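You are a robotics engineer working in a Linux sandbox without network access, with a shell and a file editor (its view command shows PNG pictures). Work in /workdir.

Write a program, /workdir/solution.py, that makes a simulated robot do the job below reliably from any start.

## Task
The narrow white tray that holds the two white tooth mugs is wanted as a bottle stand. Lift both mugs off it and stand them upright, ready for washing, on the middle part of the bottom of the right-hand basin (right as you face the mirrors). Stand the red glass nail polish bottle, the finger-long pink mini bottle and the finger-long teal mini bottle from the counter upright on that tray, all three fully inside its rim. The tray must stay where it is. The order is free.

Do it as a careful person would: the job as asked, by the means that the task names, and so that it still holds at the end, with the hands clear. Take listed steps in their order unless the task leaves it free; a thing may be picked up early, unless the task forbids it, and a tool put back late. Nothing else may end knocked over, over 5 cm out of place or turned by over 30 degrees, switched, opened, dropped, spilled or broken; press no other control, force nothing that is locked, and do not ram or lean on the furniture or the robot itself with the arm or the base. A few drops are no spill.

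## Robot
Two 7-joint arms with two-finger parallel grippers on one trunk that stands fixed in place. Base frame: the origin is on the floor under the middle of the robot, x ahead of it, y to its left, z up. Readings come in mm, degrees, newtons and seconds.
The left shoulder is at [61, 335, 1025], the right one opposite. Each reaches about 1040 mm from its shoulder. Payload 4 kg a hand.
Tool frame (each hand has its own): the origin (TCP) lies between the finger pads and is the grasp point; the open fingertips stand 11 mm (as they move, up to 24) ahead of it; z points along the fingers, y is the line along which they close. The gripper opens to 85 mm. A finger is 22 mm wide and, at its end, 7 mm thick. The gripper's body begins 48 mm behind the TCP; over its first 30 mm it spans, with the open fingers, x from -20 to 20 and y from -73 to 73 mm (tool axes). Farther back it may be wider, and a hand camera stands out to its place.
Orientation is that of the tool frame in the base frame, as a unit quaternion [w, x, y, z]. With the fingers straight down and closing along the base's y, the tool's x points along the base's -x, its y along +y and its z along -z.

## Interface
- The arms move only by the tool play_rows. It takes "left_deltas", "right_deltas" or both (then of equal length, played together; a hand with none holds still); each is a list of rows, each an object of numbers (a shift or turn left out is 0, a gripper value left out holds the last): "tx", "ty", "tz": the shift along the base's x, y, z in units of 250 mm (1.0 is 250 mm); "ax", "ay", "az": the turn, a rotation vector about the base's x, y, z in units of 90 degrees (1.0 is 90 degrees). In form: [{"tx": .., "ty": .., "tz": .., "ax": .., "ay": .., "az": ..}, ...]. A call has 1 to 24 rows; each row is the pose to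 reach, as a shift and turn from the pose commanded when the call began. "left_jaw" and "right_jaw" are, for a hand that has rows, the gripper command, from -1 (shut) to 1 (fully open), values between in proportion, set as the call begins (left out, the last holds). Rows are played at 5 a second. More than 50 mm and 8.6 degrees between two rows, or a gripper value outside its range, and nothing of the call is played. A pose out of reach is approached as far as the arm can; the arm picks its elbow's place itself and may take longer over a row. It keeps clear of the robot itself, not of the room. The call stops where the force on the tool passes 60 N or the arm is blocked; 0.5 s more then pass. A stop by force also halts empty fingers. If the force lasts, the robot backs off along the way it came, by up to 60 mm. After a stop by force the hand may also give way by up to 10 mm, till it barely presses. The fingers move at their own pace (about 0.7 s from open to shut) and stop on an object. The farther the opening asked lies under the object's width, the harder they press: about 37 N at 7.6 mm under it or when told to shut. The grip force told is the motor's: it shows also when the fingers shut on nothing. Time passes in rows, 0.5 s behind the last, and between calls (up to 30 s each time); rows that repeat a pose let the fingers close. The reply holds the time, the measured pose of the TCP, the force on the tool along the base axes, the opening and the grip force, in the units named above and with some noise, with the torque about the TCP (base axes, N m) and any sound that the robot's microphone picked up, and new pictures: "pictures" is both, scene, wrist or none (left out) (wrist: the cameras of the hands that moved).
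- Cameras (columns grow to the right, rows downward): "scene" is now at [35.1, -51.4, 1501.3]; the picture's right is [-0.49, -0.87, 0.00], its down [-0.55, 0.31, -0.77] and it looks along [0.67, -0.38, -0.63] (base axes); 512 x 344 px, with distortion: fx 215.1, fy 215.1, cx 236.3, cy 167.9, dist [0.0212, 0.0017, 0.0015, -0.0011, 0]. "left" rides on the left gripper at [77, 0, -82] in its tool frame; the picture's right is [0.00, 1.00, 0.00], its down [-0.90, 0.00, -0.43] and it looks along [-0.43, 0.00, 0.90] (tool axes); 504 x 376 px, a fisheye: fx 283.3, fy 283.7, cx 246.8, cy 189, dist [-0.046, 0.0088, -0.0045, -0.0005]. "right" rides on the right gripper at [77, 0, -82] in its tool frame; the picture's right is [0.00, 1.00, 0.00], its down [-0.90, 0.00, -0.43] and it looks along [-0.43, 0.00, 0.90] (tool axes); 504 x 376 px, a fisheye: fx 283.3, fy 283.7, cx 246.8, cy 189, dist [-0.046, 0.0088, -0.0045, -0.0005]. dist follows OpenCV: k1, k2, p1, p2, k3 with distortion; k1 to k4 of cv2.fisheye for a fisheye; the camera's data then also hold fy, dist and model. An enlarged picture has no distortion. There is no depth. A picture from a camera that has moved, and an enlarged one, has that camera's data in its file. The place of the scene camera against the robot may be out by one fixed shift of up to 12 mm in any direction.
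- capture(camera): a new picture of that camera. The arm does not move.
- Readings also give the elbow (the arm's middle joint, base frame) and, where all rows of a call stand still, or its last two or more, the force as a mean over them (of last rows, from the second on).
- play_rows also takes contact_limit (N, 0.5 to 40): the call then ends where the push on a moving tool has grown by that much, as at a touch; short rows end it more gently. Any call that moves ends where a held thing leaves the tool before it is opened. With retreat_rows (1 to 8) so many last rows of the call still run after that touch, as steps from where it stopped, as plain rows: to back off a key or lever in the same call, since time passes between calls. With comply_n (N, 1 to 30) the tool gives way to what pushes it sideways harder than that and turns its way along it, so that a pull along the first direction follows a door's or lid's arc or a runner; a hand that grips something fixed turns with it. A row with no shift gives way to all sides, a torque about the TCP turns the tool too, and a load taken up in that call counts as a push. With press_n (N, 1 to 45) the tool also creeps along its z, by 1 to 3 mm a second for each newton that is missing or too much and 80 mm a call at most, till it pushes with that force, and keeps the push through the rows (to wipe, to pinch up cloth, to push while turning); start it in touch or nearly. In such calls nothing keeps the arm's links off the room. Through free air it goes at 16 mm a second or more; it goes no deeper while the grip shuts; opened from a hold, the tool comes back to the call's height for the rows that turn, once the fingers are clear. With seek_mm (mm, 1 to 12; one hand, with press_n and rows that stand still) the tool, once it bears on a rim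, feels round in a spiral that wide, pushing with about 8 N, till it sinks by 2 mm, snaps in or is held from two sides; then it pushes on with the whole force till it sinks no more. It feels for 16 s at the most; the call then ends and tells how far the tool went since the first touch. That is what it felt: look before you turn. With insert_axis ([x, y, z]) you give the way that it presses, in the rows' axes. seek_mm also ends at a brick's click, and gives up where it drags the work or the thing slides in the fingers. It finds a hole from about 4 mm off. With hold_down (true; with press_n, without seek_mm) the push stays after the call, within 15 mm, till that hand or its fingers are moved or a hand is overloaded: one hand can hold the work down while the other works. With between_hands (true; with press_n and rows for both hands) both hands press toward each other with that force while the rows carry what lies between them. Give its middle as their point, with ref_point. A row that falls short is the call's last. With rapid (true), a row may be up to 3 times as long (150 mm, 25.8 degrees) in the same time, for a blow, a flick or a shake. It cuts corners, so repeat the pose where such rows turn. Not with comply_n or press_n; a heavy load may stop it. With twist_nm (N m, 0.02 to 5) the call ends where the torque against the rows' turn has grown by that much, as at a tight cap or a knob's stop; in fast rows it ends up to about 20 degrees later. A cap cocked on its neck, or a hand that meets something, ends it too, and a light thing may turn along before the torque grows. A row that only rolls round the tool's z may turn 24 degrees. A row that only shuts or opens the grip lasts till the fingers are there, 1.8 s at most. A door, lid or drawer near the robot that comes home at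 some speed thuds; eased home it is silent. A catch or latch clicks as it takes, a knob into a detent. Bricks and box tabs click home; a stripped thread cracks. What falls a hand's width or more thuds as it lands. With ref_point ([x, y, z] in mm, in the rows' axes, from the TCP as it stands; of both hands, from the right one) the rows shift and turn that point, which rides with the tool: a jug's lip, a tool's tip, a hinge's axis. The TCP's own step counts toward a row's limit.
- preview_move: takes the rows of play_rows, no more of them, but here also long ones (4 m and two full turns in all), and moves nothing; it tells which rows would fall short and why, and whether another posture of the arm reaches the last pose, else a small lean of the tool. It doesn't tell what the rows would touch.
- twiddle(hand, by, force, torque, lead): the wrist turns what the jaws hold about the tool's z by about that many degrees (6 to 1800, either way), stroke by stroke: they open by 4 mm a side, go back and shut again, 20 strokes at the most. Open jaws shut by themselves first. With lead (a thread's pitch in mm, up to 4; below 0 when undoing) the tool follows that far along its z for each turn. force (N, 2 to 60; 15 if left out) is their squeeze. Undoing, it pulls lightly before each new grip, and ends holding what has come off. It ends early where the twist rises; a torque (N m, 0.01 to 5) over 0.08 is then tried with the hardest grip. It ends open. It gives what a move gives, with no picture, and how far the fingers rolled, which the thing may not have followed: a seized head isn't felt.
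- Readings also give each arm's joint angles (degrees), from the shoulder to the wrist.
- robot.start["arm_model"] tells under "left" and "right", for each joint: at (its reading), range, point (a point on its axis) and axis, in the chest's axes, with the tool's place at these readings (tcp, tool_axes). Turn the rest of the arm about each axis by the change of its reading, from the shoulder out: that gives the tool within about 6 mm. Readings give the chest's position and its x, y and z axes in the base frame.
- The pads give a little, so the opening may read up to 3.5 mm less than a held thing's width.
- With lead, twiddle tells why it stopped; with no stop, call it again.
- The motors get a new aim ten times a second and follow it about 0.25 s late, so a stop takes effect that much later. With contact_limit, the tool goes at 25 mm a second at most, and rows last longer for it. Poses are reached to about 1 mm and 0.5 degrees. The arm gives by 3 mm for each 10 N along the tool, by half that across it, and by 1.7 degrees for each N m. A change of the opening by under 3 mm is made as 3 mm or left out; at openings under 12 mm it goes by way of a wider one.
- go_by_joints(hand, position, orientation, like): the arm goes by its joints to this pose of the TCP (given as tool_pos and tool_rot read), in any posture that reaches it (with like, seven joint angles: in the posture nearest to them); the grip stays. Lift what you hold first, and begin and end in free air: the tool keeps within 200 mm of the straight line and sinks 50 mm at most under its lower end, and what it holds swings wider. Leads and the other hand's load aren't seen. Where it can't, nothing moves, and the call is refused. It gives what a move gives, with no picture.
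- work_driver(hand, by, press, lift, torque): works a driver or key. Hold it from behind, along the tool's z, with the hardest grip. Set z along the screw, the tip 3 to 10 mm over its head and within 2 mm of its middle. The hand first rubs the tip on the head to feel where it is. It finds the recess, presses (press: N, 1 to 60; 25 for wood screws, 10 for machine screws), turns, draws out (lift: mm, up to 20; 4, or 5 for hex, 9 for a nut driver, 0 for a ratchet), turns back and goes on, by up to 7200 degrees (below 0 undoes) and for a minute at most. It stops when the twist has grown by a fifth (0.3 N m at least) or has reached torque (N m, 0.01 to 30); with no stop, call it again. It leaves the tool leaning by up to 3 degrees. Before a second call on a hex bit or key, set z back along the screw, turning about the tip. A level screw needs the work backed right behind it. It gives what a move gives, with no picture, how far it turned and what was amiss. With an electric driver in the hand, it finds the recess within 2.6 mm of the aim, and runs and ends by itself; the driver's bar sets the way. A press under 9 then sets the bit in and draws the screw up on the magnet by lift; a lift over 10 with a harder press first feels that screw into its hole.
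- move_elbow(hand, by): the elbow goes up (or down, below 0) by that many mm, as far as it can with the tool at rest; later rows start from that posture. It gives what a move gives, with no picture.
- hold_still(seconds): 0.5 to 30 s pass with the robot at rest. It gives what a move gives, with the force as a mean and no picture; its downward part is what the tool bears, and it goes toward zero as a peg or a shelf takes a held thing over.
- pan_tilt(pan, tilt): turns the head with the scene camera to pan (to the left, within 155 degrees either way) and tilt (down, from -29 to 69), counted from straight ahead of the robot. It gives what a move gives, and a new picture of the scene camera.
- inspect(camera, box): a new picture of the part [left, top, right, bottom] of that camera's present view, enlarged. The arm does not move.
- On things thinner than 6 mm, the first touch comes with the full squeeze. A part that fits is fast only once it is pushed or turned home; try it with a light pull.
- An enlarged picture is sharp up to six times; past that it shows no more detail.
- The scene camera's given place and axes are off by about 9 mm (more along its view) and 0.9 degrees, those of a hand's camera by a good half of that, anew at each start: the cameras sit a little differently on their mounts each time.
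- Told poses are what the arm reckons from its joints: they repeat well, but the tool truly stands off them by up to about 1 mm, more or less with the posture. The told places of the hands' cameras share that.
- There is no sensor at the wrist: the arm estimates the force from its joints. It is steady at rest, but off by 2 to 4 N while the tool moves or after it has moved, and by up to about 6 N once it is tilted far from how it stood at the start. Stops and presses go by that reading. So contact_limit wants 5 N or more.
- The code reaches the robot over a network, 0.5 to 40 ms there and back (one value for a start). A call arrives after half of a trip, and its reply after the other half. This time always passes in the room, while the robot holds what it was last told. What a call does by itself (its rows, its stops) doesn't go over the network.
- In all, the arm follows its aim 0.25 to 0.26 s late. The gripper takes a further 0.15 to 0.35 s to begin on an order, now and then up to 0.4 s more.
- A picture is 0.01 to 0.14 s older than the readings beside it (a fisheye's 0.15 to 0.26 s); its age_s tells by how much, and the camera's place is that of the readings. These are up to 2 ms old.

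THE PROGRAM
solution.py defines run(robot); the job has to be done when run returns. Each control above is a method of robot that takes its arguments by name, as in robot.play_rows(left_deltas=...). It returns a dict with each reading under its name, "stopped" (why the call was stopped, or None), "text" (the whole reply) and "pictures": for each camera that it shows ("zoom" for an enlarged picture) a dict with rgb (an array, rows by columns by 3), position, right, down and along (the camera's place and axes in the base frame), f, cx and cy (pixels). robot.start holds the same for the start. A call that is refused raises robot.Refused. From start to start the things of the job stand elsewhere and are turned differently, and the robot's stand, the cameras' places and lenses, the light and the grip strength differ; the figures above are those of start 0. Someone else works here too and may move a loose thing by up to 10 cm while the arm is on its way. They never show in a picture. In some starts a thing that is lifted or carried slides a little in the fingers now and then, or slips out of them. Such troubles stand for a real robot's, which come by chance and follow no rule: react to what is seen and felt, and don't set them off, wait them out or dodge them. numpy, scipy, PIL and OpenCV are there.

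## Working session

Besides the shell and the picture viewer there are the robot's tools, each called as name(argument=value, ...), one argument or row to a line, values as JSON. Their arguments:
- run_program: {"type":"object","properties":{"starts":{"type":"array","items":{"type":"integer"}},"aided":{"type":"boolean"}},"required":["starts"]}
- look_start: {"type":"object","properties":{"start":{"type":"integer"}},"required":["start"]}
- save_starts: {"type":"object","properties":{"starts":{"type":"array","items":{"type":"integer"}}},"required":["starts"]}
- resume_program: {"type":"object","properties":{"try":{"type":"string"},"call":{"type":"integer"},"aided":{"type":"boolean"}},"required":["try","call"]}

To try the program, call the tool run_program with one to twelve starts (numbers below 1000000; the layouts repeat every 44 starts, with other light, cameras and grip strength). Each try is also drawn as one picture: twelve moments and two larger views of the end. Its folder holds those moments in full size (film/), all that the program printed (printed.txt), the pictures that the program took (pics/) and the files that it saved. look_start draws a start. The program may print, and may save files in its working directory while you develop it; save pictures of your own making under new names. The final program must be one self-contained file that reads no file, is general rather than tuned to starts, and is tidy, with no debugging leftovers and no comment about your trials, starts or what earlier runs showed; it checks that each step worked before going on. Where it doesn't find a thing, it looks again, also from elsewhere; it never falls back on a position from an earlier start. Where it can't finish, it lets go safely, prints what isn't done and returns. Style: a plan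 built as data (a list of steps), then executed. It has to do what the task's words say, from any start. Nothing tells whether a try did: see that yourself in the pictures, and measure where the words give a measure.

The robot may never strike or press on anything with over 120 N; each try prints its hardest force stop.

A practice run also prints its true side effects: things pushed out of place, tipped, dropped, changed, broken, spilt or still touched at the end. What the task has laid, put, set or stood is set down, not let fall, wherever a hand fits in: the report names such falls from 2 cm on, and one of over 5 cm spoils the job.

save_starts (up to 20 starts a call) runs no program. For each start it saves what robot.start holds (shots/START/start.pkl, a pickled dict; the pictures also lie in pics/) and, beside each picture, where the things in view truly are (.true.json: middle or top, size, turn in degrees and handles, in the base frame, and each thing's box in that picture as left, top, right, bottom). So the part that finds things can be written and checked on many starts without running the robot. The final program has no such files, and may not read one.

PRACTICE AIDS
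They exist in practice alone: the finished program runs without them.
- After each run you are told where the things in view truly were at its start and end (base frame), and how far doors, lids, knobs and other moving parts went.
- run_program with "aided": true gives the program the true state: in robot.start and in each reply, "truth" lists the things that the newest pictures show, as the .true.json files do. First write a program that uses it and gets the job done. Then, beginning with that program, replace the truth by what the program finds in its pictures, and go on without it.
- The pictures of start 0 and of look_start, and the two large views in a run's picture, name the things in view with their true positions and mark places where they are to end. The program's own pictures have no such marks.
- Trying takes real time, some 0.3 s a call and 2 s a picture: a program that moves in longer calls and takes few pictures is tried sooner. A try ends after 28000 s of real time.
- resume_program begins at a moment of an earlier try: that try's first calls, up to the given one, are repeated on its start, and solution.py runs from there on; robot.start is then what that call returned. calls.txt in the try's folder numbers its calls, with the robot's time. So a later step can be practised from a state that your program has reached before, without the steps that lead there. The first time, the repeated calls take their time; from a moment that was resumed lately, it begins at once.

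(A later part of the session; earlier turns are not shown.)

```bash
cd /workdir && cat src/e_space.py src/f_joints.py
```

```text
# ---------------------------------------------------------------- room to move in

FURNITURE_BOXES = (
    ((COUNTER_FRONT_U, -1200, 0), (400, 1200, COUNTER_Z)),
    ((WALL_U, -1200, 0), (400, 1200, 2500)),
    ((-1500, -1300, 0), (400, -1100, 2500)),
    ((-1500, 1020, 0), (400, 1200, 2500)),
    ((BASIN_FRONT_U, OTHER_BASIN_V - BASIN_HALF_V, 0), (400, 1200, LEDGE_Z)),
    ((100, OTHER_BASIN_V - 160, 0), (400, 1200, 1100)),
    ((-105, BASIN_HALF_V, 0), (400, 1200, 860)),           # a rag between the basins
    ((COUNTER_FRONT_U, -1200, 0), (400, -635, 905)),       # a hair dryer and other clutter
    ((170, -1200, 0), (400, -680, 1100)),
)
FURNITURE_RODS = (
    ((170, -5, 1006), (105, -5, 1002), 12),                # the tap's spout and lever
    ((105, -5, 1002), (80, -5, 980), 12),
    ((175, -5, 1052), (132, -5, 1048), 12),
    ((200, -100, 935), (235, -335, 935), 14),              # a squeegee on the ledge
    ((220, -215, 940), (283, -225, 1105), 16),
    ((248, -596, 825), (248, -660, 825), 25),              # the dryer's plug
)
HOLLOW_PROFILES = (                                        # outward direction, then (distance, z) from foot to rim
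    ((-1, 0), ((0, BOTTOM_Z), (72, BOTTOM_Z), (92, 860), (100, LEDGE_Z))),
    ((1, 0), ((100, BOTTOM_Z), (122, 860), (LEDGE_FRONT_U, LEDGE_Z))),
    *(((0, side), ((160, BOTTOM_Z), (211, 857), (278, LEDGE_Z))) for side in (-1, 1)),
)
TOWEL_HOOK = np.array([270.0, 268.0, 1490.0])
TOWEL_HEM = np.array([[280, 158, 1116], [226, 171, 996], [158, 222, 1068], [190, 298, 1062],
                      [277, 315, 982], [283, 366, 1102]], float)
TOWEL_WAIST = np.array([[280, 190, 1240], [225, 195, 1240], [165, 235, 1240], [149, 307, 1239],
                        [240, 325, 1240], [283, 340, 1240]], float)


def to_box(points, low, high):
    outside = np.maximum(np.float32(low) - points, points - np.float32(high))
    return np.sqrt(np.square(np.maximum(outside, 0)).sum(-1)) + np.minimum(outside.max(-1), 0)


def to_rod(points, start, end, radius):
    offset, along = points - np.float32(start), np.float32(end) - np.float32(start)
    offset = offset - np.clip(offset @ along / (along @ along), 0, 1)[..., None] * along
    return np.sqrt(np.square(offset).sum(-1)) - radius


def to_cylinder(points, low, high, radius, bore=-np.inf):
    from_axis = np.hypot(points[..., 0], points[..., 1])
    radial = np.maximum(from_axis - radius, bore - from_axis)
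    axial = np.maximum(low - points[..., 2], points[..., 2] - high)
    return np.hypot(np.maximum(radial, 0), np.maximum(axial, 0)) + np.minimum(np.maximum(radial, axial), 0)


def hollow_walls():
    """The planes that bound the basin's hollow, as inward normals and offsets."""
    normals, offsets = [], []
    for outward, profile in HOLLOW_PROFILES:
        for (near, low), (far, high) in zip(profile, profile[1:]):
            normals.append(unit(np.r_[np.multiply(outward, low - high), far - near]))
            offsets.append(normals[-1] @ np.r_[np.multiply(outward, near), low])
    return np.float32(normals), np.float32(offsets)


def to_furniture(points):
    normals, offsets = hollow_walls()
    block = to_box(points, (BASIN_FRONT_U + 5, 5 - BASIN_HALF_V, 0), (BASIN_BACK_U, BASIN_HALF_V - 5, LEDGE_Z - 5)) - 5
    parts = [np.maximum(block, (points @ normals.T - offsets).min(-1)),
             to_cylinder(points - np.float32(PLUG), -40, 4, 33), to_cylinder(points - np.float32(TAP), -10, 143, 25)]
    parts += [to_box(points, *box) for box in FURNITURE_BOXES] + [to_rod(points, *rod) for rod in FURNITURE_RODS]
    for v in MIRROR_VS:
        beside = np.hypot(points[..., 1] - v, np.maximum(MIRROR_ROUND_Z - points[..., 2], 0)) - MIRROR_RADIUS
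        parts.append(np.maximum(beside, MIRROR_U - points[..., 0]))
    return np.min(parts, 0)


def towel_sheet():
    """Points all over the towel that hangs between the mirrors."""
    hem, waist = (np.concatenate([np.linspace(a, b, 16) for a, b in zip(ring, ring[1:])])
                  for ring in (TOWEL_HEM, TOWEL_WAIST))
    return np.concatenate([np.linspace(hem, waist, 24), np.linspace(waist, TOWEL_HOOK, 12)]).reshape(-1, 3)


class DistanceField:
    """A distance function, tabulated inside a box."""

    def __init__(self, exact, low, high, step):
        self.exact, self.low, self.step = exact, np.float32(low), step
        axes = [np.arange(a, b, step) for a, b in zip(low, high)]
        self.table = np.stack([exact(np.float32(grid([u], *axes[1:]))) for u in axes[0]]).reshape([len(a) for a in axes])

    def __call__(self, points):
        cells = (points - self.low) / self.step
        values = map_coordinates(self.table, np.moveaxis(cells, -1, 0), order=1, cval=np.nan)
        beyond = np.isnan(values)
        if beyond.any():
            values[beyond] = self.exact(points[beyond])
        return values


@functools.cache
def furniture_field():
    return DistanceField(to_furniture, (-500, -800, 790), (310, 560, 1460), 7.0)


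@functools.cache
def towel_field():
    sheet = cKDTree(towel_sheet())
    near = DistanceField(lambda points: np.minimum(sheet.query(points, distance_upper_bound=100)[0], 100),
                         (50, 60, 890), (310, 470, 1560), 7.0)
    near.exact = lambda points: 100.0
    return near


def finger_tip(width):
    """How far the fingertips stand ahead of the grasp point."""
    return np.sqrt(57.5 ** 2 - (width / 2 - 5.5) ** 2) - 33


def finger_balls(width):
    """Balls (x, y, z, radius; tool frame) that fill both fingers at this opening."""
    half, tip = width / 2, finger_tip(width)
    balls = [(x, half + 3.5, tip - back, 3.5) for x in (-7.5, 0, 7.5) for back in (3.5, 11, 19)]
    balls += [(x, half + 6.5, tip - back, 6.5) for x in (-4.5, 4.5) for back in (22, 32)]
    balls += [(x, half + 8, tip - 44.5, 7) for x in (-12, 0, 12)]
    balls += [(x, y, z, 9) for x in (-5, 5) for y, z in np.linspace((half + 25.7, tip - 51), (30 + 0.4 * width, -85), 3)]
    balls += [(x, half / 2 + 10, tip / 2 - 60, 7) for x in (-12, 12)]
    return np.float32(balls + [(x, -y, z, radius) for x, y, z, radius in balls])


def finger_blocks(width):
    """The corners of blocks (tool frame) that cover what the hand's own camera sees of it."""
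    half, tip = width / 2, finger_tip(width)
    blocks = [grid([-11, 11], [half, half + 7], [tip, tip - 38]),
              grid([-7, 7], [half + 6, half + 14], [tip - 10, tip - 50]),
              np.r_[grid([-20, 20], [half + 1, half + 15], [tip - 38, tip - 48]), grid([-20, 20], [5, 20], [-85])],
              np.r_[grid([-14, 14], [half + 8, half + 34], [tip - 44, tip - 54]), grid([-14, 14], [25, 40 + 0.4 * width], [-88])],
              grid([-20, 20], [0, 28], [-48, -85])]
    return blocks + [block * [1, -1, 1] for block in blocks]


BODY_BALLS = np.float32(
    [(x, y, -62, 14) for x in (-6, 6) for y in (-16, 16)]
    + [(0, y, -100, 34) for y in (-10, 10)] + [(0, 0, z, 42) for z in (-130, -160)]
    + [(0, 0, z, 48) for z in (-195, -230, -270, -309)]
    + [(-42, y, z, 14) for y in (-10, 10) for z in (-74, -95)]
    + [(x, y, z, 15) for x in (70, 86) for y in (-12, 12) for z in (-77, -92)] + [(50, 0, -105, 20)]
    + [(60, y, -165, 24) for y in (-25, 0, 25)])


def hand_balls(*widths):
    return np.concatenate([finger_balls(width) for width in widths] + [BODY_BALLS])


def thing_balls(shape, pose):
    """Balls that line a thing's surface."""
    balls = []
    for low, high, radius in shape.solids:
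        size = min(radius, 8.0)
        for height in np.linspace(low + size, high - size, max(2, round((high - low) / 18))):
            ring = circle(UP * height, radius - size, max(1, round((radius - size) / 2)))[0]
            balls.append(np.c_[pose.apply(ring), np.full(len(ring), size)])
    return np.float32(np.concatenate(balls))


def carried(balls, places, turns):
    """The balls' middles under each of many poses."""
    return balls[:, :3] @ np.swapaxes(np.float32(turns), -1, -2) + np.float32(places)[..., None, :]


def to_thing(points, shape, pose):
    local = (points - np.float32(pose.place)) @ np.float32(pose.turn)
    return np.min([to_cylinder(local, *solid, shape.bore) for solid in shape.solids], 0)


@dataclass
class Scene:
    """What is known of the loose things."""
    things: dict = field(default_factory=dict)
    tray: Pose = None

    def moved(self, name, pose=None):
        """A copy with that thing at another pose, or taken away."""
        things = {other: place for other, place in self.things.items() if other != name}
        return Scene(things if pose is None else {**things, name: pose}, self.tray)

    def gaps(self, points, radii):
        """For each hard thing, the least gap between it and each set of balls."""
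        gaps = [furniture_field()(points)] + [to_thing(points, SHAPES[name], pose) for name, pose in self.things.items()]
        if self.tray is not None:
            local = (points - np.float32(self.tray.place)) @ np.float32(self.tray.turn)
            corner = np.array([TRAY_HALF_LENGTH, TRAY_HALF_WIDTH, TRAY_RIM_Z - TRAY_FLOOR_Z])
            gaps[0] = np.minimum(gaps[0], to_box(local, -corner, corner))
        return np.array([(gap - radii).min(-1) for gap in gaps])

    def risk(self, balls, places, turns):
        """What it costs to have these balls at each pose: little in free air, more in the towel, most near hard things."""
        points = carried(balls, places, turns)
        gaps, cloth = self.gaps(points, balls[:, 3]), (towel_field()(points) - balls[:, 3]).min(-1)
        hard = np.where(gaps > 1.0, 14 * np.exp(-np.maximum(gaps, 0) / 6), np.inf)
        return hard.sum(0) + np.square(np.maximum(15 - cloth, 0) / 14)


# ---------------------------------------------------------------- postures and routes

UPPER_ARM, FOREARM, WRIST_TO_TOOL = 420.8, 314.4, 309.4
JOINT_LOW = np.array([-175, -126, -175, 2, -175, -117, -175])
JOINT_HIGH = np.array([175, 126, 175, 145, 175, 117, 175])
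JOINT_SIGNS = {"left": np.array([-1, 1, 1, 1, 1, 1, 1]), "right": np.array([1, 1, -1, 1, -1, 1, -1])}
JOINT_WEIGHTS = np.array([1, 1, 1, 1, 0.6, 0.6, 0.4]) / 70
TOOL_FLIP = np.diag([-1.0, -1.0, 1.0])
ELBOW_SWINGS = np.arange(-20.0, 81.0, 10.0)                # outward from straight up, about the line to the wrist


def azimuth(vectors):
    return np.degrees(np.arctan2(vectors[..., 1], vectors[..., 0]))


def polar(vectors):
    return np.degrees(np.arccos(np.clip(vectors[..., 2], -1, 1)))


class Linkage:
    """One arm's geometry, with shoulder and wrist taken as ball joints."""

    def __init__(self, side, chest):
        self.side, self.outward, self.chest = side, 1 if side == "left" else -1, chest
        self.mount = chest @ flat_pose(60, 330 * self.outward)

    def postures(self, places, turns, swings=ELBOW_SWINGS):
        """Joint angles for each tool pose, one set per elbow swing and branch, and the strain of each."""
        turns = self.mount.turn.T @ turns
        wrist = (places - self.mount.place) @ self.mount.turn - WRIST_TO_TOOL * turns[..., 2]
        span, axis = np.linalg.norm(wrist, axis=-1, keepdims=True), unit(wrist)
        along = np.minimum((UPPER_ARM ** 2 - FOREARM ** 2 + span ** 2) / (2 * span), UPPER_ARM - 0.01)
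        up = unit(UP - axis[:, 2:] * axis) * np.sqrt(UPPER_ARM ** 2 - along ** 2)
        swing = np.radians(swings)[:, None]
        elbow = (along * axis)[:, None] + np.cos(swing) * up[:, None] + np.sin(swing) * self.outward * np.cross(up, axis)[:, None]
        sets = []
        for shoulder_side in (1, -1):
            q1, q2 = azimuth(shoulder_side * elbow), shoulder_side * polar(elbow / UPPER_ARM)
            upper = about_z(q1) @ about_y(q2)
            forearm = np.einsum("...ji,...j->...i", upper, unit(wrist[:, None] - elbow))
            q3, q4 = azimuth(forearm), polar(forearm)
            rest = np.swapaxes(upper @ about_z(q3) @ about_y(q4), -1, -2) @ (turns @ TOOL_FLIP)[:, None]
            for bend in (1, -1):
                q5, q6, q7 = azimuth(bend * rest[..., 2]), bend * polar(rest[..., 2]), azimuth(bend * rest[..., 2, :] * [-1, 1, 1])
                sets.append(np.stack([q1, q2, q3, q4, q5, q6, q7], -1) * JOINT_SIGNS[self.side])
        angles = np.concatenate(sets, 1)
        margin = np.minimum(angles - JOINT_LOW, JOINT_HIGH - angles)
        strain = (3 * np.square(ramp(margin, 22, 0)).sum(-1) + 3 * np.square(ramp(angles[..., 3], 35, 10))
                  + 2 * np.square(ramp(np.abs(angles[..., [1, 5]]), 20, 0)).sum(-1)
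                  + np.tile(np.square((swings - 30) / 70), 4))
        trunk = np.tile(self.trunk_gap(self.mount.apply(elbow), self.mount.apply(wrist)[:, None]), 4)
        return angles, np.where((margin.min(-1) > 4) & (angles[..., 3] > 12) & (trunk > 0), strain, np.inf)

    def frames(self, angles):
        """Elbow, wrist, tool place and tool turn for each set of joint angles."""
        q = (angles * JOINT_SIGNS[self.side]).T
        turn = self.mount.turn @ about_z(q[0]) @ about_y(q[1])
        elbow = self.mount.place + UPPER_ARM * turn[..., 2]
        turn = turn @ about_z(q[2]) @ about_y(q[3])
        wrist = elbow + FOREARM * turn[..., 2]
        turn = turn @ about_z(q[4]) @ about_y(q[5]) @ about_z(q[6]) @ TOOL_FLIP
        return elbow, wrist, wrist + WRIST_TO_TOOL * turn[..., 2], turn

    def trunk_gap(self, *points):
        ends = self.chest.apply([[0, 0, -400], [30, 0, 480]])
        return functools.reduce(np.minimum, [to_rod(some, *ends, 160) for some in points])

    def links(self, angles):
        """The arm as rods."""
        joints = [self.mount.place, *(part[0] for part in self.frames(np.array([angles]))[:3])]
        return list(zip(joints, joints[1:], (55, 55, 85)))


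@dataclass
class Stop:
    """A tool pose with a posture that reaches it."""
    pose: Pose
    angles: np.ndarray
    strain: float = 0.0


def stops_at(linkage, poses, swings=ELBOW_SWINGS, most_strain=6.0):
    places, turns = np.array([pose.place for pose in poses]), np.array([pose.turn for pose in poses])
    angles, strain = linkage.postures(places, turns, swings)
    return [Stop(poses[i], angles[i, k], strain[i, k]) for i, k in np.argwhere(strain < most_strain)]


class Router:
    """Finds a chain of moves by the joints through free air."""

    def __init__(self, linkage, scene, balls, other_links, load=None):
        self.linkage, self.scene, self.balls, self.other_links, self.load = linkage, scene, balls, other_links, load

    def gaps(self, elbows, wrists, places, turns):
        points = carried(self.balls, places, turns)
        arm = np.float32(np.swapaxes(np.linspace(elbows, wrists, 6), 0, 1))
        points, radii = np.concatenate([points, arm], 1), np.r_[self.balls[:, 3], [55] * 6]
        others = np.min([to_rod(points, *link) for link in self.other_links] + [towel_field()(points)], 0)
        return np.minimum(self.scene.gaps(points, radii).min(0), (others - radii).min(-1))

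    def leg_cost(self, start, end):
        """What a leg costs beyond its length; infinite where it isn't free."""
        parts = np.linspace(0, 1, int(np.clip(np.abs(end.angles - start.angles).max() / 3, 6, 45)))[:, None]
        elbows, wrists, places, turns = self.linkage.frames(start.angles + parts * (end.angles - start.angles))
        places = places + (1 - parts) * (start.pose.place - places[0])
        stray = to_rod(places, places[0], places[-1] + 0.01, 0).max()
        sink = min(places[0, 2], places[-1, 2]) - places[:, 2].min()
        if stray > 150 or sink > 30 or self.linkage.trunk_gap(elbows, wrists, places).min() < -20:
            return np.inf
        gaps = self.gaps(elbows, wrists, places, turns)
        gone = np.r_[0, np.cumsum(np.linalg.norm(np.diff(places, axis=0), axis=1))]
        wanted = np.minimum(28, np.minimum(gaps[0] - 1 + 0.1 * gone, gaps[-1] - 1 + 0.1 * (gone[-1] - gone)))
        if (gaps < wanted).any():
            return np.inf
        cost = stray / 100
        if self.load is not None:
            lean = polar(turns @ self.load.turn[:, 2])
            cost += (lean.max() - max(lean[0], lean[-1])) / 20 + 3 * ramp(places[:, 0], -40, -140).mean()
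            cost += 2 * ramp(places[:, 2], 1060, 1260).mean()
        return cost

    def hubs(self, ends):
        """Stops in open air: above the ends of the route and along the front of the basin."""
        poses = [pose.shifted(by) for pose in ends for by in ([0, 0, 90], [-90, 0, 30], [-90, 0, 120])]
        places = grid([-150, -30], [-450, -300, -150, 0, 150], [1050, 1150])
        turns = [about_z(spin) @ pose.turn for pose in ends for spin in (-90, -45, 0, 45, 90)]
        poses += [Pose(place, turn) for place in places for turn in turns]
        return self.in_the_open(stops_at(self.linkage, poses, np.array([0.0, 30.0, 60.0])))

    def in_the_open(self, stops):
        if not stops:
            return []
        gaps = self.gaps(*self.linkage.frames(np.array([stop.angles for stop in stops])))
        return [stop for stop, gap in zip(stops, gaps) if gap > 32]

    def route(self, start, goals):
        """The stops on the cheapest way to any of the goals, or None."""
        nodes = [start] + goals + self.hubs([start.pose, goals[0].pose])
        scaled = np.array([node.angles for node in nodes]) * JOINT_WEIGHTS
        entry = np.array([node.strain * (1.0 if i <= len(goals) else 0.2) for i, node in enumerate(nodes)]) + 0.7
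        ends = slice(1, 1 + len(goals))
        ahead = (cdist(scaled, scaled[ends]) + entry[ends]).min(1)
        ahead[ends] = 0
        queue, before = [(0.0, True, 0.0, 0, 0)], {}
        for _ in range(6000):
            if not queue:
                break
            _, checked, cost, node, parent = heapq.heappop(queue)
            if node in before:
                continue
            if not checked:
                cost += self.leg_cost(nodes[parent], nodes[node])
                if np.isfinite(cost):
                    heapq.heappush(queue, (cost + 1.6 * ahead[node], True, cost, node, parent))
                continue
            before[node] = parent
            if 1 <= node <= len(goals):
                chain = [node]
                while before[chain[0]]:
                    chain.insert(0, before[chain[0]])
                return [nodes[i] for i in chain]
            costs = cost + np.linalg.norm(scaled - scaled[node], axis=1) + entry
            for i in np.argsort(costs + 1.6 * ahead)[:300]:
                heapq.heappush(queue, (costs[i] + 1.6 * ahead[i], False, costs[i], i, node))
        return None
```

```bash
cd /workdir && cat src/g_visit.py src/h_plan.py src/i_hand.py
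```

```text
# ---------------------------------------------------------------- how to take and leave a thing

FULL_OPENING = 85.0
HEADINGS = np.arange(-180.0, 180.0, 10.0)
GRIP_TILTS = (0, 15, -15, 30, -30, 38, -38, 46, -46, 54, -54, 62)
OUT = np.array([-1.0, 0.0, 0.0])


def upright(pose):
    return pose.turn[2, 2] > 0.97


@dataclass
class Grip:
    """A way to hold a thing: its pose in the tool frame, and the opening when shut on it."""
    held: Pose
    width: float
    play: float
    surcharge: float = 0.0

    def opening(self, taking):
        """How wide the fingers stand when they come or go."""
        return self.width + self.play * (1.0 if taking else 0.7)


def rim_grip(tilt, side):
    """One finger inside a mug and one outside, with the pads along its slightly slanting wall."""
    depth, lean = 19.0, np.radians(tilt)
    span = 11 * (np.cos(lean) + 1 / np.cos(lean)) + depth * abs(np.tan(lean))
    inner = np.sqrt(MUG.bore ** 2 - span ** 2 / 4)
    width, turn = MUG.radius - inner, from_vector([-2.5 * side, 0, 0]) @ tool_turn(0, tilt)
    tip = np.array([np.sign(tilt) * (span / 2 - 11 * np.cos(lean)), side * (inner + width / 2 - 0.8), MUG.height - depth])
    return Grip(Pose(tip - finger_tip(width) * turn[:, 2], turn).inverse(), width, 17.0, 4.0)


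def cap_grip(shape, tilt):
    """The fingertips on a bottle's cap."""
    width, turn = 2 * shape.solids[1][2], tool_turn(0, tilt)
    touch = np.array([3 * np.sign(tilt), 0, shape.height - 6])
    return Grip(Pose(touch - (finger_tip(width) - 8) * turn[:, 2], turn).inverse(), width, shape.play, 9.0)


def grips_for(shape, pose):
    """The grips to choose from; a thin thing that lies is held by the fingertips."""
    if not upright(pose):
        height, width = shape.solids[0][1] * 0.62, min(2 * shape.radius, MUG.grip_width)
        return [Grip(Pose(UP * height + np.sign(tilt) * OUT * depth, tool_turn(0, tilt)).inverse(), width, 22.0, depth / 6)
                for tilt in (46, -46, 54, -54, 62, -62) for depth in (0, 8, 12, 15)]
    grips = [Grip(Pose(UP * shape.grip_height, tool_turn(0, tilt)).inverse(), shape.grip_width, shape.play)
             for tilt in GRIP_TILTS]
    if shape is MUG:
        return grips + [rim_grip(tilt, side) for tilt in (18, -18, 27, -27, 36, -36) for side in (-1, 1)]
    return grips + [cap_grip(shape, tilt) for tilt in (8, -8, 20, -20)]


def empty_ways(tool):
    """Paths (shifts from the grasp) by which open fingers may leave a thing."""
    back = -tool.turn[:, 2]
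    firsts = [65 * unit(back + lean) for lean in (0, 2 * back * [1, 1, 0], 1.2 * UP)]
    return [np.array([first, first + then]) for first in firsts for then in (first, 90 * OUT + 20 * UP, 80 * UP)]


def loaded_ways(tool):
    """Paths by which a held thing may leave its place."""
    back = -tool.turn[:, 2]
    ways = [(22 * UP, then) for then in (130 * unit(back + 2 * back * [1, 1, 0]), 120 * back, 130 * OUT + 35 * UP,
                                         130 * unit(OUT + back * [1, 1, 0]) + 35 * UP, 110 * UP)]
    return [np.array([first, first + then]) for first, then in ways + [(95 * UP, 90 * OUT + 10 * UP)]]


def along_way(way):
    return np.concatenate([np.linspace(0 * way[0], way[0], 5)[1:], np.linspace(way[0], way[1], 8)[1:]])


@dataclass
class Visit:
    """The tool's pose at a thing's place, with the paths and postures for coming and going."""
    cost: float
    side: str = None
    grip: Grip = None
    tool: Pose = None
    empty_way: np.ndarray = None
    loaded_way: np.ndarray = None
    entries: list = None


class Site:
    """All the ways in which a hand may take a thing from one pose, or leave it there."""

    def __init__(self, linkages, scene, name, pose, grips, taking):
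        self.linkages, self.scene, self.shape = linkages, scene.moved(name), SHAPES[name]
        self.pose, self.grips, self.taking, self.visits = pose, grips, taking, {}
        spins, tools = pose.turn @ about_z(HEADINGS), [grip.held.inverse() for grip in grips]
        self.places = np.array([pose.place + spins @ tool.place for tool in tools])
        self.turns = np.array([spins @ tool.turn for tool in tools])
        risk = np.array([self.scene.risk(hand_balls(grip.width, grip.opening(taking)), places, turns)
                         + grip.surcharge / 2 for grip, places, turns in zip(grips, self.places, self.turns)])
        risk += np.square(polar(-self.turns[..., 2]) / 70)
        self.bounds = {}
        for side, linkage in linkages.items():
            span = np.linalg.norm(self.places - WRIST_TO_TOOL * self.turns[..., 2] - linkage.mount.place, axis=-1)
            self.bounds[side] = np.where(span < UPPER_ARM + FOREARM - 5, risk + 2 * ramp(span, 700, 735), np.inf)

    def best_way(self, tool, ways, balls, empty):
        places = tool.place + np.array([along_way(way) for way in ways])
        risk = self.scene.risk(balls, places, tool.turn)
        costs = 0.5 * risk.mean(1) + 0.3 * risk.max(1) + 2 * risk[:, -1] + 0.02 * np.arange(len(ways))
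        if empty:
            gaps = (to_thing(carried(balls, places, tool.turn), self.shape, self.pose) - balls[:, 3]).min(-1)
            costs += np.where(gaps.min(1) > 2, ramp(gaps[:, -1], 35, 10), np.inf)
        return ways[costs.argmin()], costs.min()

    def visit(self, side, index, heading):
        tool, grip = Pose(self.places[index, heading], self.turns[index, heading]), self.grips[index]
        if not np.isfinite(self.linkages[side].postures(tool.place[None], tool.turn[None])[1]).any():
            return Visit(np.inf)
        load = thing_balls(self.shape, grip.held) + np.float32([*(12 * tool.turn[2]), -2.0])
        empty, empty_cost = self.best_way(tool, empty_ways(tool), hand_balls(grip.opening(self.taking)), True)
        loaded, loaded_cost = self.best_way(tool, loaded_ways(tool), np.r_[hand_balls(grip.width), load], False)
        coming, going = (empty, loaded) if self.taking else (loaded, empty)
        places = tool.place + np.r_[along_way(coming)[::-2], [0 * UP], along_way(going)[::2]]
        angles, strain = self.linkages[side].postures(places, np.broadcast_to(tool.turn, (len(places), 3, 3)))
        strain = strain.max(0) + np.square(np.abs(np.diff(angles, axis=0)).max((0, 2)) / 25)
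        entries = [Stop(tool.shifted(coming[-1]), angles[0, k], strain[k]) for k in np.flatnonzero(strain < strain.min() + 3)]
        cost = self.bounds[side][index, heading] + empty_cost + loaded_cost + strain.min()
        return Visit(cost if strain.min() < 12 else np.inf, side, grip, tool, empty, loaded, entries)

    def bound(self, side, index):
        return self.bounds[side][index].min()

    def choices(self):
        return list(itertools.product(self.linkages, range(len(self.grips))))

    def least_bound(self):
        return min(bounds.min() for bounds in self.bounds.values())

    def least_cost(self):
        least = np.inf
        for choice in sorted(self.choices(), key=lambda choice: self.bound(*choice)):
            if self.bound(*choice) + 1.0 < least:
                least = min(least, self.best(*choice).cost)
        return least

    def best(self, side, index):
        if (side, index) not in self.visits:
            best, bounds = Visit(np.inf), self.bounds[side][index]
            for tried, heading in enumerate(np.argsort(bounds)):
                if bounds[heading] + 0.3 + 0.15 * tried >= best.cost:
                    break
                best = min(best, self.visit(side, index, heading), key=lambda visit: visit.cost)
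            self.visits[side, index] = best
        return self.visits[side, index]


def best_transfer(source, target, limit=np.inf):
    """The least cost under limit of two visits with one hand and one grip, and the first of these visits."""
    best = (limit, None)
    for bound, side, index in sorted((source.bound(*choice) + target.bound(*choice), *choice) for choice in source.choices()):
        if bound + 0.8 >= best[0]:
            break
        if target.best(side, index).cost + source.bound(side, index) < best[0]:
            take, leave = source.best(side, index), target.best(side, index)
            if take.cost + leave.cost < best[0]:
                best = (take.cost + leave.cost, take)
    return best if best[1] else (np.inf, None)


# ---------------------------------------------------------------- the plan

GOAL_HALF_U, GOAL_HALF_V = 75.0, 150.0                     # the flat middle part of the basin's bottom
MUG_SPOTS = [flat_pose(u, v, z=BOTTOM_Z) for u, v in ((38, -116), (-18, -52), (15, 105), (-20, -110), (-18, 52))]
RELAY_SPOTS = [flat_pose(u, v, z=BOTTOM_Z) for u, v in ((-10, 65), (15, 115), (-15, 20), (-10, -65))]
SLOT_PATTERNS = [tuple(zip((-47, 0, 47), across)) for across in ((0, 0, 0), (-9, 0, 9), (9, 0, -9), (9, -9, 9), (-9, 9, -9))]
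RELAY_SURCHARGE = 8.0


@dataclass
class Step:
    """One thing to do. A spot on the tray is given in the tray's frame, any other in the basin's."""
    action: str
    name: str = None
    spot: Pose = None
    on_tray: bool = False

    def target(self, scene):
        return scene.tray @ self.spot if self.on_tray else self.spot


def tray_margin(tray, point):
    """How far a point lies inside the tray's rim."""
    straight = np.array([TRAY_HALF_LENGTH, TRAY_HALF_WIDTH]) - TRAY_CORNER
    beyond = np.abs(tray.inverse().apply(point)[..., :2]) - straight
    return TRAY_CORNER - TRAY_WALL - np.linalg.norm(np.maximum(beyond, 0), axis=-1) - np.minimum(beyond.max(-1), 0)


def in_place(scene, name):
    pose, radius = scene.things.get(name), SHAPES[name].radius
    if pose is None or not upright(pose):
        return False
    if name in MUGS:
        return bool((np.abs(pose.place[:2]) + 0.7 * radius < [GOAL_HALF_U, GOAL_HALF_V]).all())
    return scene.tray is not None and tray_margin(scene.tray, pose.place) > radius


def is_free(scene, name, spot, gap=6.0):
    balls = thing_balls(SHAPES[name], spot)
    return all((to_thing(balls[:, :3], SHAPES[other], pose) - balls[:, 3]).min() > gap
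               for other, pose in scene.moved(name).things.items())


def transfer(linkages, scene, name, spot, limit=np.inf):
    """The cost of bringing a thing to a spot with one hand, and the visit by which to take it."""
    if not is_free(scene, name, spot):
        return np.inf, None
    pose = scene.things[name]
    grips = grips_for(SHAPES[name], pose)
    return best_transfer(Site(linkages, scene, name, pose, grips, True), Site(linkages, scene, name, spot, grips, False), limit)


def carry_steps(linkages, scene, name, goals):
    """The cost and steps of the best way to any of the goals: directly, or by a stop in the basin for a new grip."""
    best = (np.inf, [])
    for rank, goal in enumerate(goals):
        if best[0] > 12 * rank:
            cost = transfer(linkages, scene, name, goal.target(scene))[0] + 12 * rank
            best = min(best, (cost, [goal]), key=lambda option: option[0])
    for goal, stop in itertools.product(goals[:2], RELAY_SPOTS):
        if best[0] > RELAY_SURCHARGE + 6 and np.linalg.norm(stop.place - scene.things[name].place) > 30:
            cost = RELAY_SURCHARGE + transfer(linkages, scene, name, stop, best[0] - RELAY_SURCHARGE)[0]
            if cost < best[0]:
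                cost += transfer(linkages, scene.moved(name, stop), name, goal.target(scene), best[0] - cost)[0]
                best = min(best, (cost, [Step("leave", name, stop), goal]), key=lambda option: option[0])
    return best[0], [step for leave in best[1] for step in (replace(leave, action="take"), leave)]


def standing_cost(shape, spot):
    """What speaks against a place on the tray: the towel's hem, and too little ledge under it."""
    balls = thing_balls(shape, spot)
    cloth = (towel_field()(balls[:, :3]) - balls[:, 3]).min()
    support = min(spot.place[0] - LEDGE_FRONT_U, BASIN_HALF_V - abs(spot.place[1]))
    return 14 * ramp(cloth, 12, -6) + 4 * ramp(support, 25, 5)


def tray_goals(linkages, scene, names):
    """A slot on the tray for each of these bottles, in the order in which to fill them."""
    others = Scene({name: pose for name, pose in scene.things.items() if name not in names}, scene.tray)
    sites = {}

    def cost(option, measure):
        filled, total = others, 0.0
        for count, (name, slot) in enumerate(option):
            shape, spot = SHAPES[name], scene.tray @ flat_pose(*slot)
            key = (shape.height, slot, frozenset((SHAPES[other].height, at) for other, at in option[:count]))
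            if key not in sites:
                site = Site(linkages, filled, name, spot, grips_for(shape, spot), False)
                sites[key] = (site, standing_cost(shape, spot) if is_free(filled, name, spot) else np.inf)
            total += sites[key][1] + measure(sites[key][0])
            filled = filled.moved(name, spot)
        return total

    options = [tuple(zip(order, slots)) for order in itertools.permutations(names)
               for pattern in SLOT_PATTERNS for slots in itertools.permutations(pattern, len(names))]
    best = (np.inf, ())
    for bound, option in sorted((cost(option, Site.least_bound), option) for option in options):
        if bound + 1.5 * len(names) >= best[0]:
            break
        best = min(best, (cost(option, Site.least_cost), option))
    return [Step("leave", name, flat_pose(*slot), True) for name, slot in best[1]]


def make_plan(linkages, scene):
    """The steps that are still to do, as far as they can be done from here."""
    steps = []
    while mugs := [name for name in MUGS if name in scene.things and not in_place(scene, name)]:
        options = [carry_steps(linkages, scene, name, [Step("leave", name, spot) for spot in MUG_SPOTS
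                                                       if is_free(scene, name, spot)]) for name in mugs]
        more = min(options, key=lambda option: option[0])[1]
        if not more:
            return steps
        steps += more
        scene = scene.moved(more[-1].name, more[-1].spot)
    bottles = [name for name in BOTTLES if name in scene.things and not in_place(scene, name)]
    if bottles and scene.tray is not None:
        steps.append(Step("look_at_tray"))
        for goal in tray_goals(linkages, scene, bottles):
            more = carry_steps(linkages, scene, goal.name, [goal])[1]
            steps += more
            scene = scene.moved(goal.name, goal.target(scene)) if more else scene
    return steps


# ---------------------------------------------------------------- the hands

class Trouble(Exception):
    """A step has not worked out."""


class Rig:
    """The robot, its newest readings, and the basin's frame as seen from its base."""

    def __init__(self, robot):
        self.robot, self.readings, self.room = robot, dict(robot.start), flat_pose(0, 0)

    def call(self, control, **arguments):
        try:
            reply = getattr(self.robot, control)(**arguments)
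        except self.robot.Refused as refusal:
            raise Trouble(f"{control} was refused: {refusal}") from None
        self.readings.update(reply)
        return reply

    def linkage(self, side):
        chest = Pose(np.array(self.readings["chest position"], float), np.array(self.readings["chest axes"], float).T)
        return Linkage(side, self.room.inverse() @ chest)


class Hand:
    """One arm with its gripper and camera. All poses are in the basin's frame."""

    def __init__(self, rig, side):
        self.rig, self.side = rig, side
        self.load, self.grip = None, None                  # the name of what it holds, and how
        self.way_out = []                                  # poses that lead back into free air
        self.wide_picture = rig.readings["pictures"][side]
        self.camera = self.base_pose.inverse() @ View.told_pose(self.wide_picture)
        self.camera_error, self.camera_quality = camera_error(View(self.wide_picture, self.camera), self.width)

    def reading(self, name):
        return np.array(self.rig.readings[f"{self.side}_{name}"], float)

    @property
    def base_pose(self):
        return Pose(self.reading("tool_pos"), Rotation.from_quat(np.roll(self.reading("tool_rot"), -1)).as_matrix())

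    @property
    def pose(self):
        return self.rig.room.inverse() @ self.base_pose

    @property
    def angles(self):
        return self.reading("joint angles")

    @property
    def width(self):
        return float(self.reading("gripper_width"))

    def balls(self):
        own = hand_balls(self.width)
        return own if self.load is None else np.r_[own, thing_balls(SHAPES[self.load], self.grip.held)]

    def check_load(self):
        if self.load is not None and self.width < 0.3 * self.grip.width:
            name, self.load, self.grip = self.load, None, None
            raise Trouble(f"the {name} has slipped out of the fingers")

    def play(self, rows, **options):
        reply = self.rig.call("play_rows", **{f"{self.side}_deltas": rows}, **options)
        if reply["stopped"] and self.load is not None:
            self.rig.call("hold_still", seconds=0.5)
        self.check_load()
        return reply["stopped"]

    def glide(self, *poses, stride=25.0, **options):
        """Go in straight lines through these poses; returns why it was stopped, or None."""
        path = [self.pose]
        for pose in poses:
            start, (distance, angle) = path[-1], path[-1].gap(pose)
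            count = int(np.ceil(max(distance / stride, angle / 6, 1)))
            path += [start.toward(pose, (i + 1) / count) for i in range(count)]
        for first in range(1, len(path), 24):
            start = self.base_pose
            targets = [self.rig.room @ pose for pose in path[first:first + 24]]
            rows = [np.r_[(pose.place - start.place) / 250, to_vector(pose.turn @ start.turn.T) / 90] for pose in targets]
            stopped = self.play([dict(zip(("tx", "ty", "tz", "ax", "ay", "az"), row.tolist())) for row in rows], **options)
            if stopped:
                return stopped
        return None

    def go(self, *poses, **options):
        """As glide, but it has to get there."""
        stopped = self.glide(*poses, **options)
        distance, angle = self.pose.gap(poses[-1])
        if stopped or distance > 5 or angle > 3:
            raise Trouble(f"the {self.side} hand fell short by {distance:.0f} mm: {stopped}")

    def set_opening(self, width):
        self.play([{}] * 4, **{f"{self.side}_jaw": float(np.clip(2 * width / FULL_OPENING - 1, -1, 1))})

    def back_out(self):
        while self.way_out:
            self.glide(self.way_out.pop(0))

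    def swing(self, stop):
        target = self.rig.room @ stop.pose
        reply = self.rig.call("go_by_joints", hand=self.side, position=target.place.tolist(), like=stop.angles.tolist(),
                              orientation=np.roll(Rotation.from_matrix(target.turn).as_quat(), 1).tolist())
        if reply["stopped"] and self.load is not None:
            self.rig.call("hold_still", seconds=0.5)
        self.check_load()
        if reply["stopped"]:
            raise Trouble(f"the {self.side} arm was stopped on its way: {reply['stopped']}")

    def travel(self, goals, scene, other):
        """Go through free air to the handiest of these stops."""
        self.back_out()
        router = Router(self.rig.linkage(self.side), scene.moved(self.load), self.balls(),
                        self.rig.linkage(other.side).links(other.angles), self.grip and self.grip.held)
        route = router.route(Stop(self.pose, self.angles), goals) if goals else None
        if route is None:
            raise Trouble(f"there is no free way for the {self.side} arm")
        for stop in route:
            if np.abs(stop.angles - self.angles).max() < 12 and self.pose.gap(stop.pose)[0] < 60:
                self.go(stop.pose)
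            else:
                self.swing(stop)

    def look(self, points=None):
        """A picture of the part of the view that holds these points (or all of it), with the fingers blanked out."""
        wide = View(self.wide_picture, self.pose @ self.camera @ self.camera_error)
        if points is None:
            picture = self.rig.call("capture", camera=self.side)["pictures"][self.side]
        else:
            pixels = wide.project(points)
            low, high = np.clip(pixels.min(0), 0, wide.size - 60), np.clip(pixels.max(0), 60, wide.size)
            picture = self.rig.call("inspect", camera=self.side, box=np.r_[low, high].round().tolist())["pictures"]["zoom"]
        view = View(picture, self.rig.room.inverse() @ View.told_pose(picture) @ self.camera_error)
        for part in finger_blocks(self.width):
            view.hide(self.pose.apply(part))
        return view

    def settle(self):
        self.rig.call("hold_still", seconds=0.5)
        self.check_load()
```

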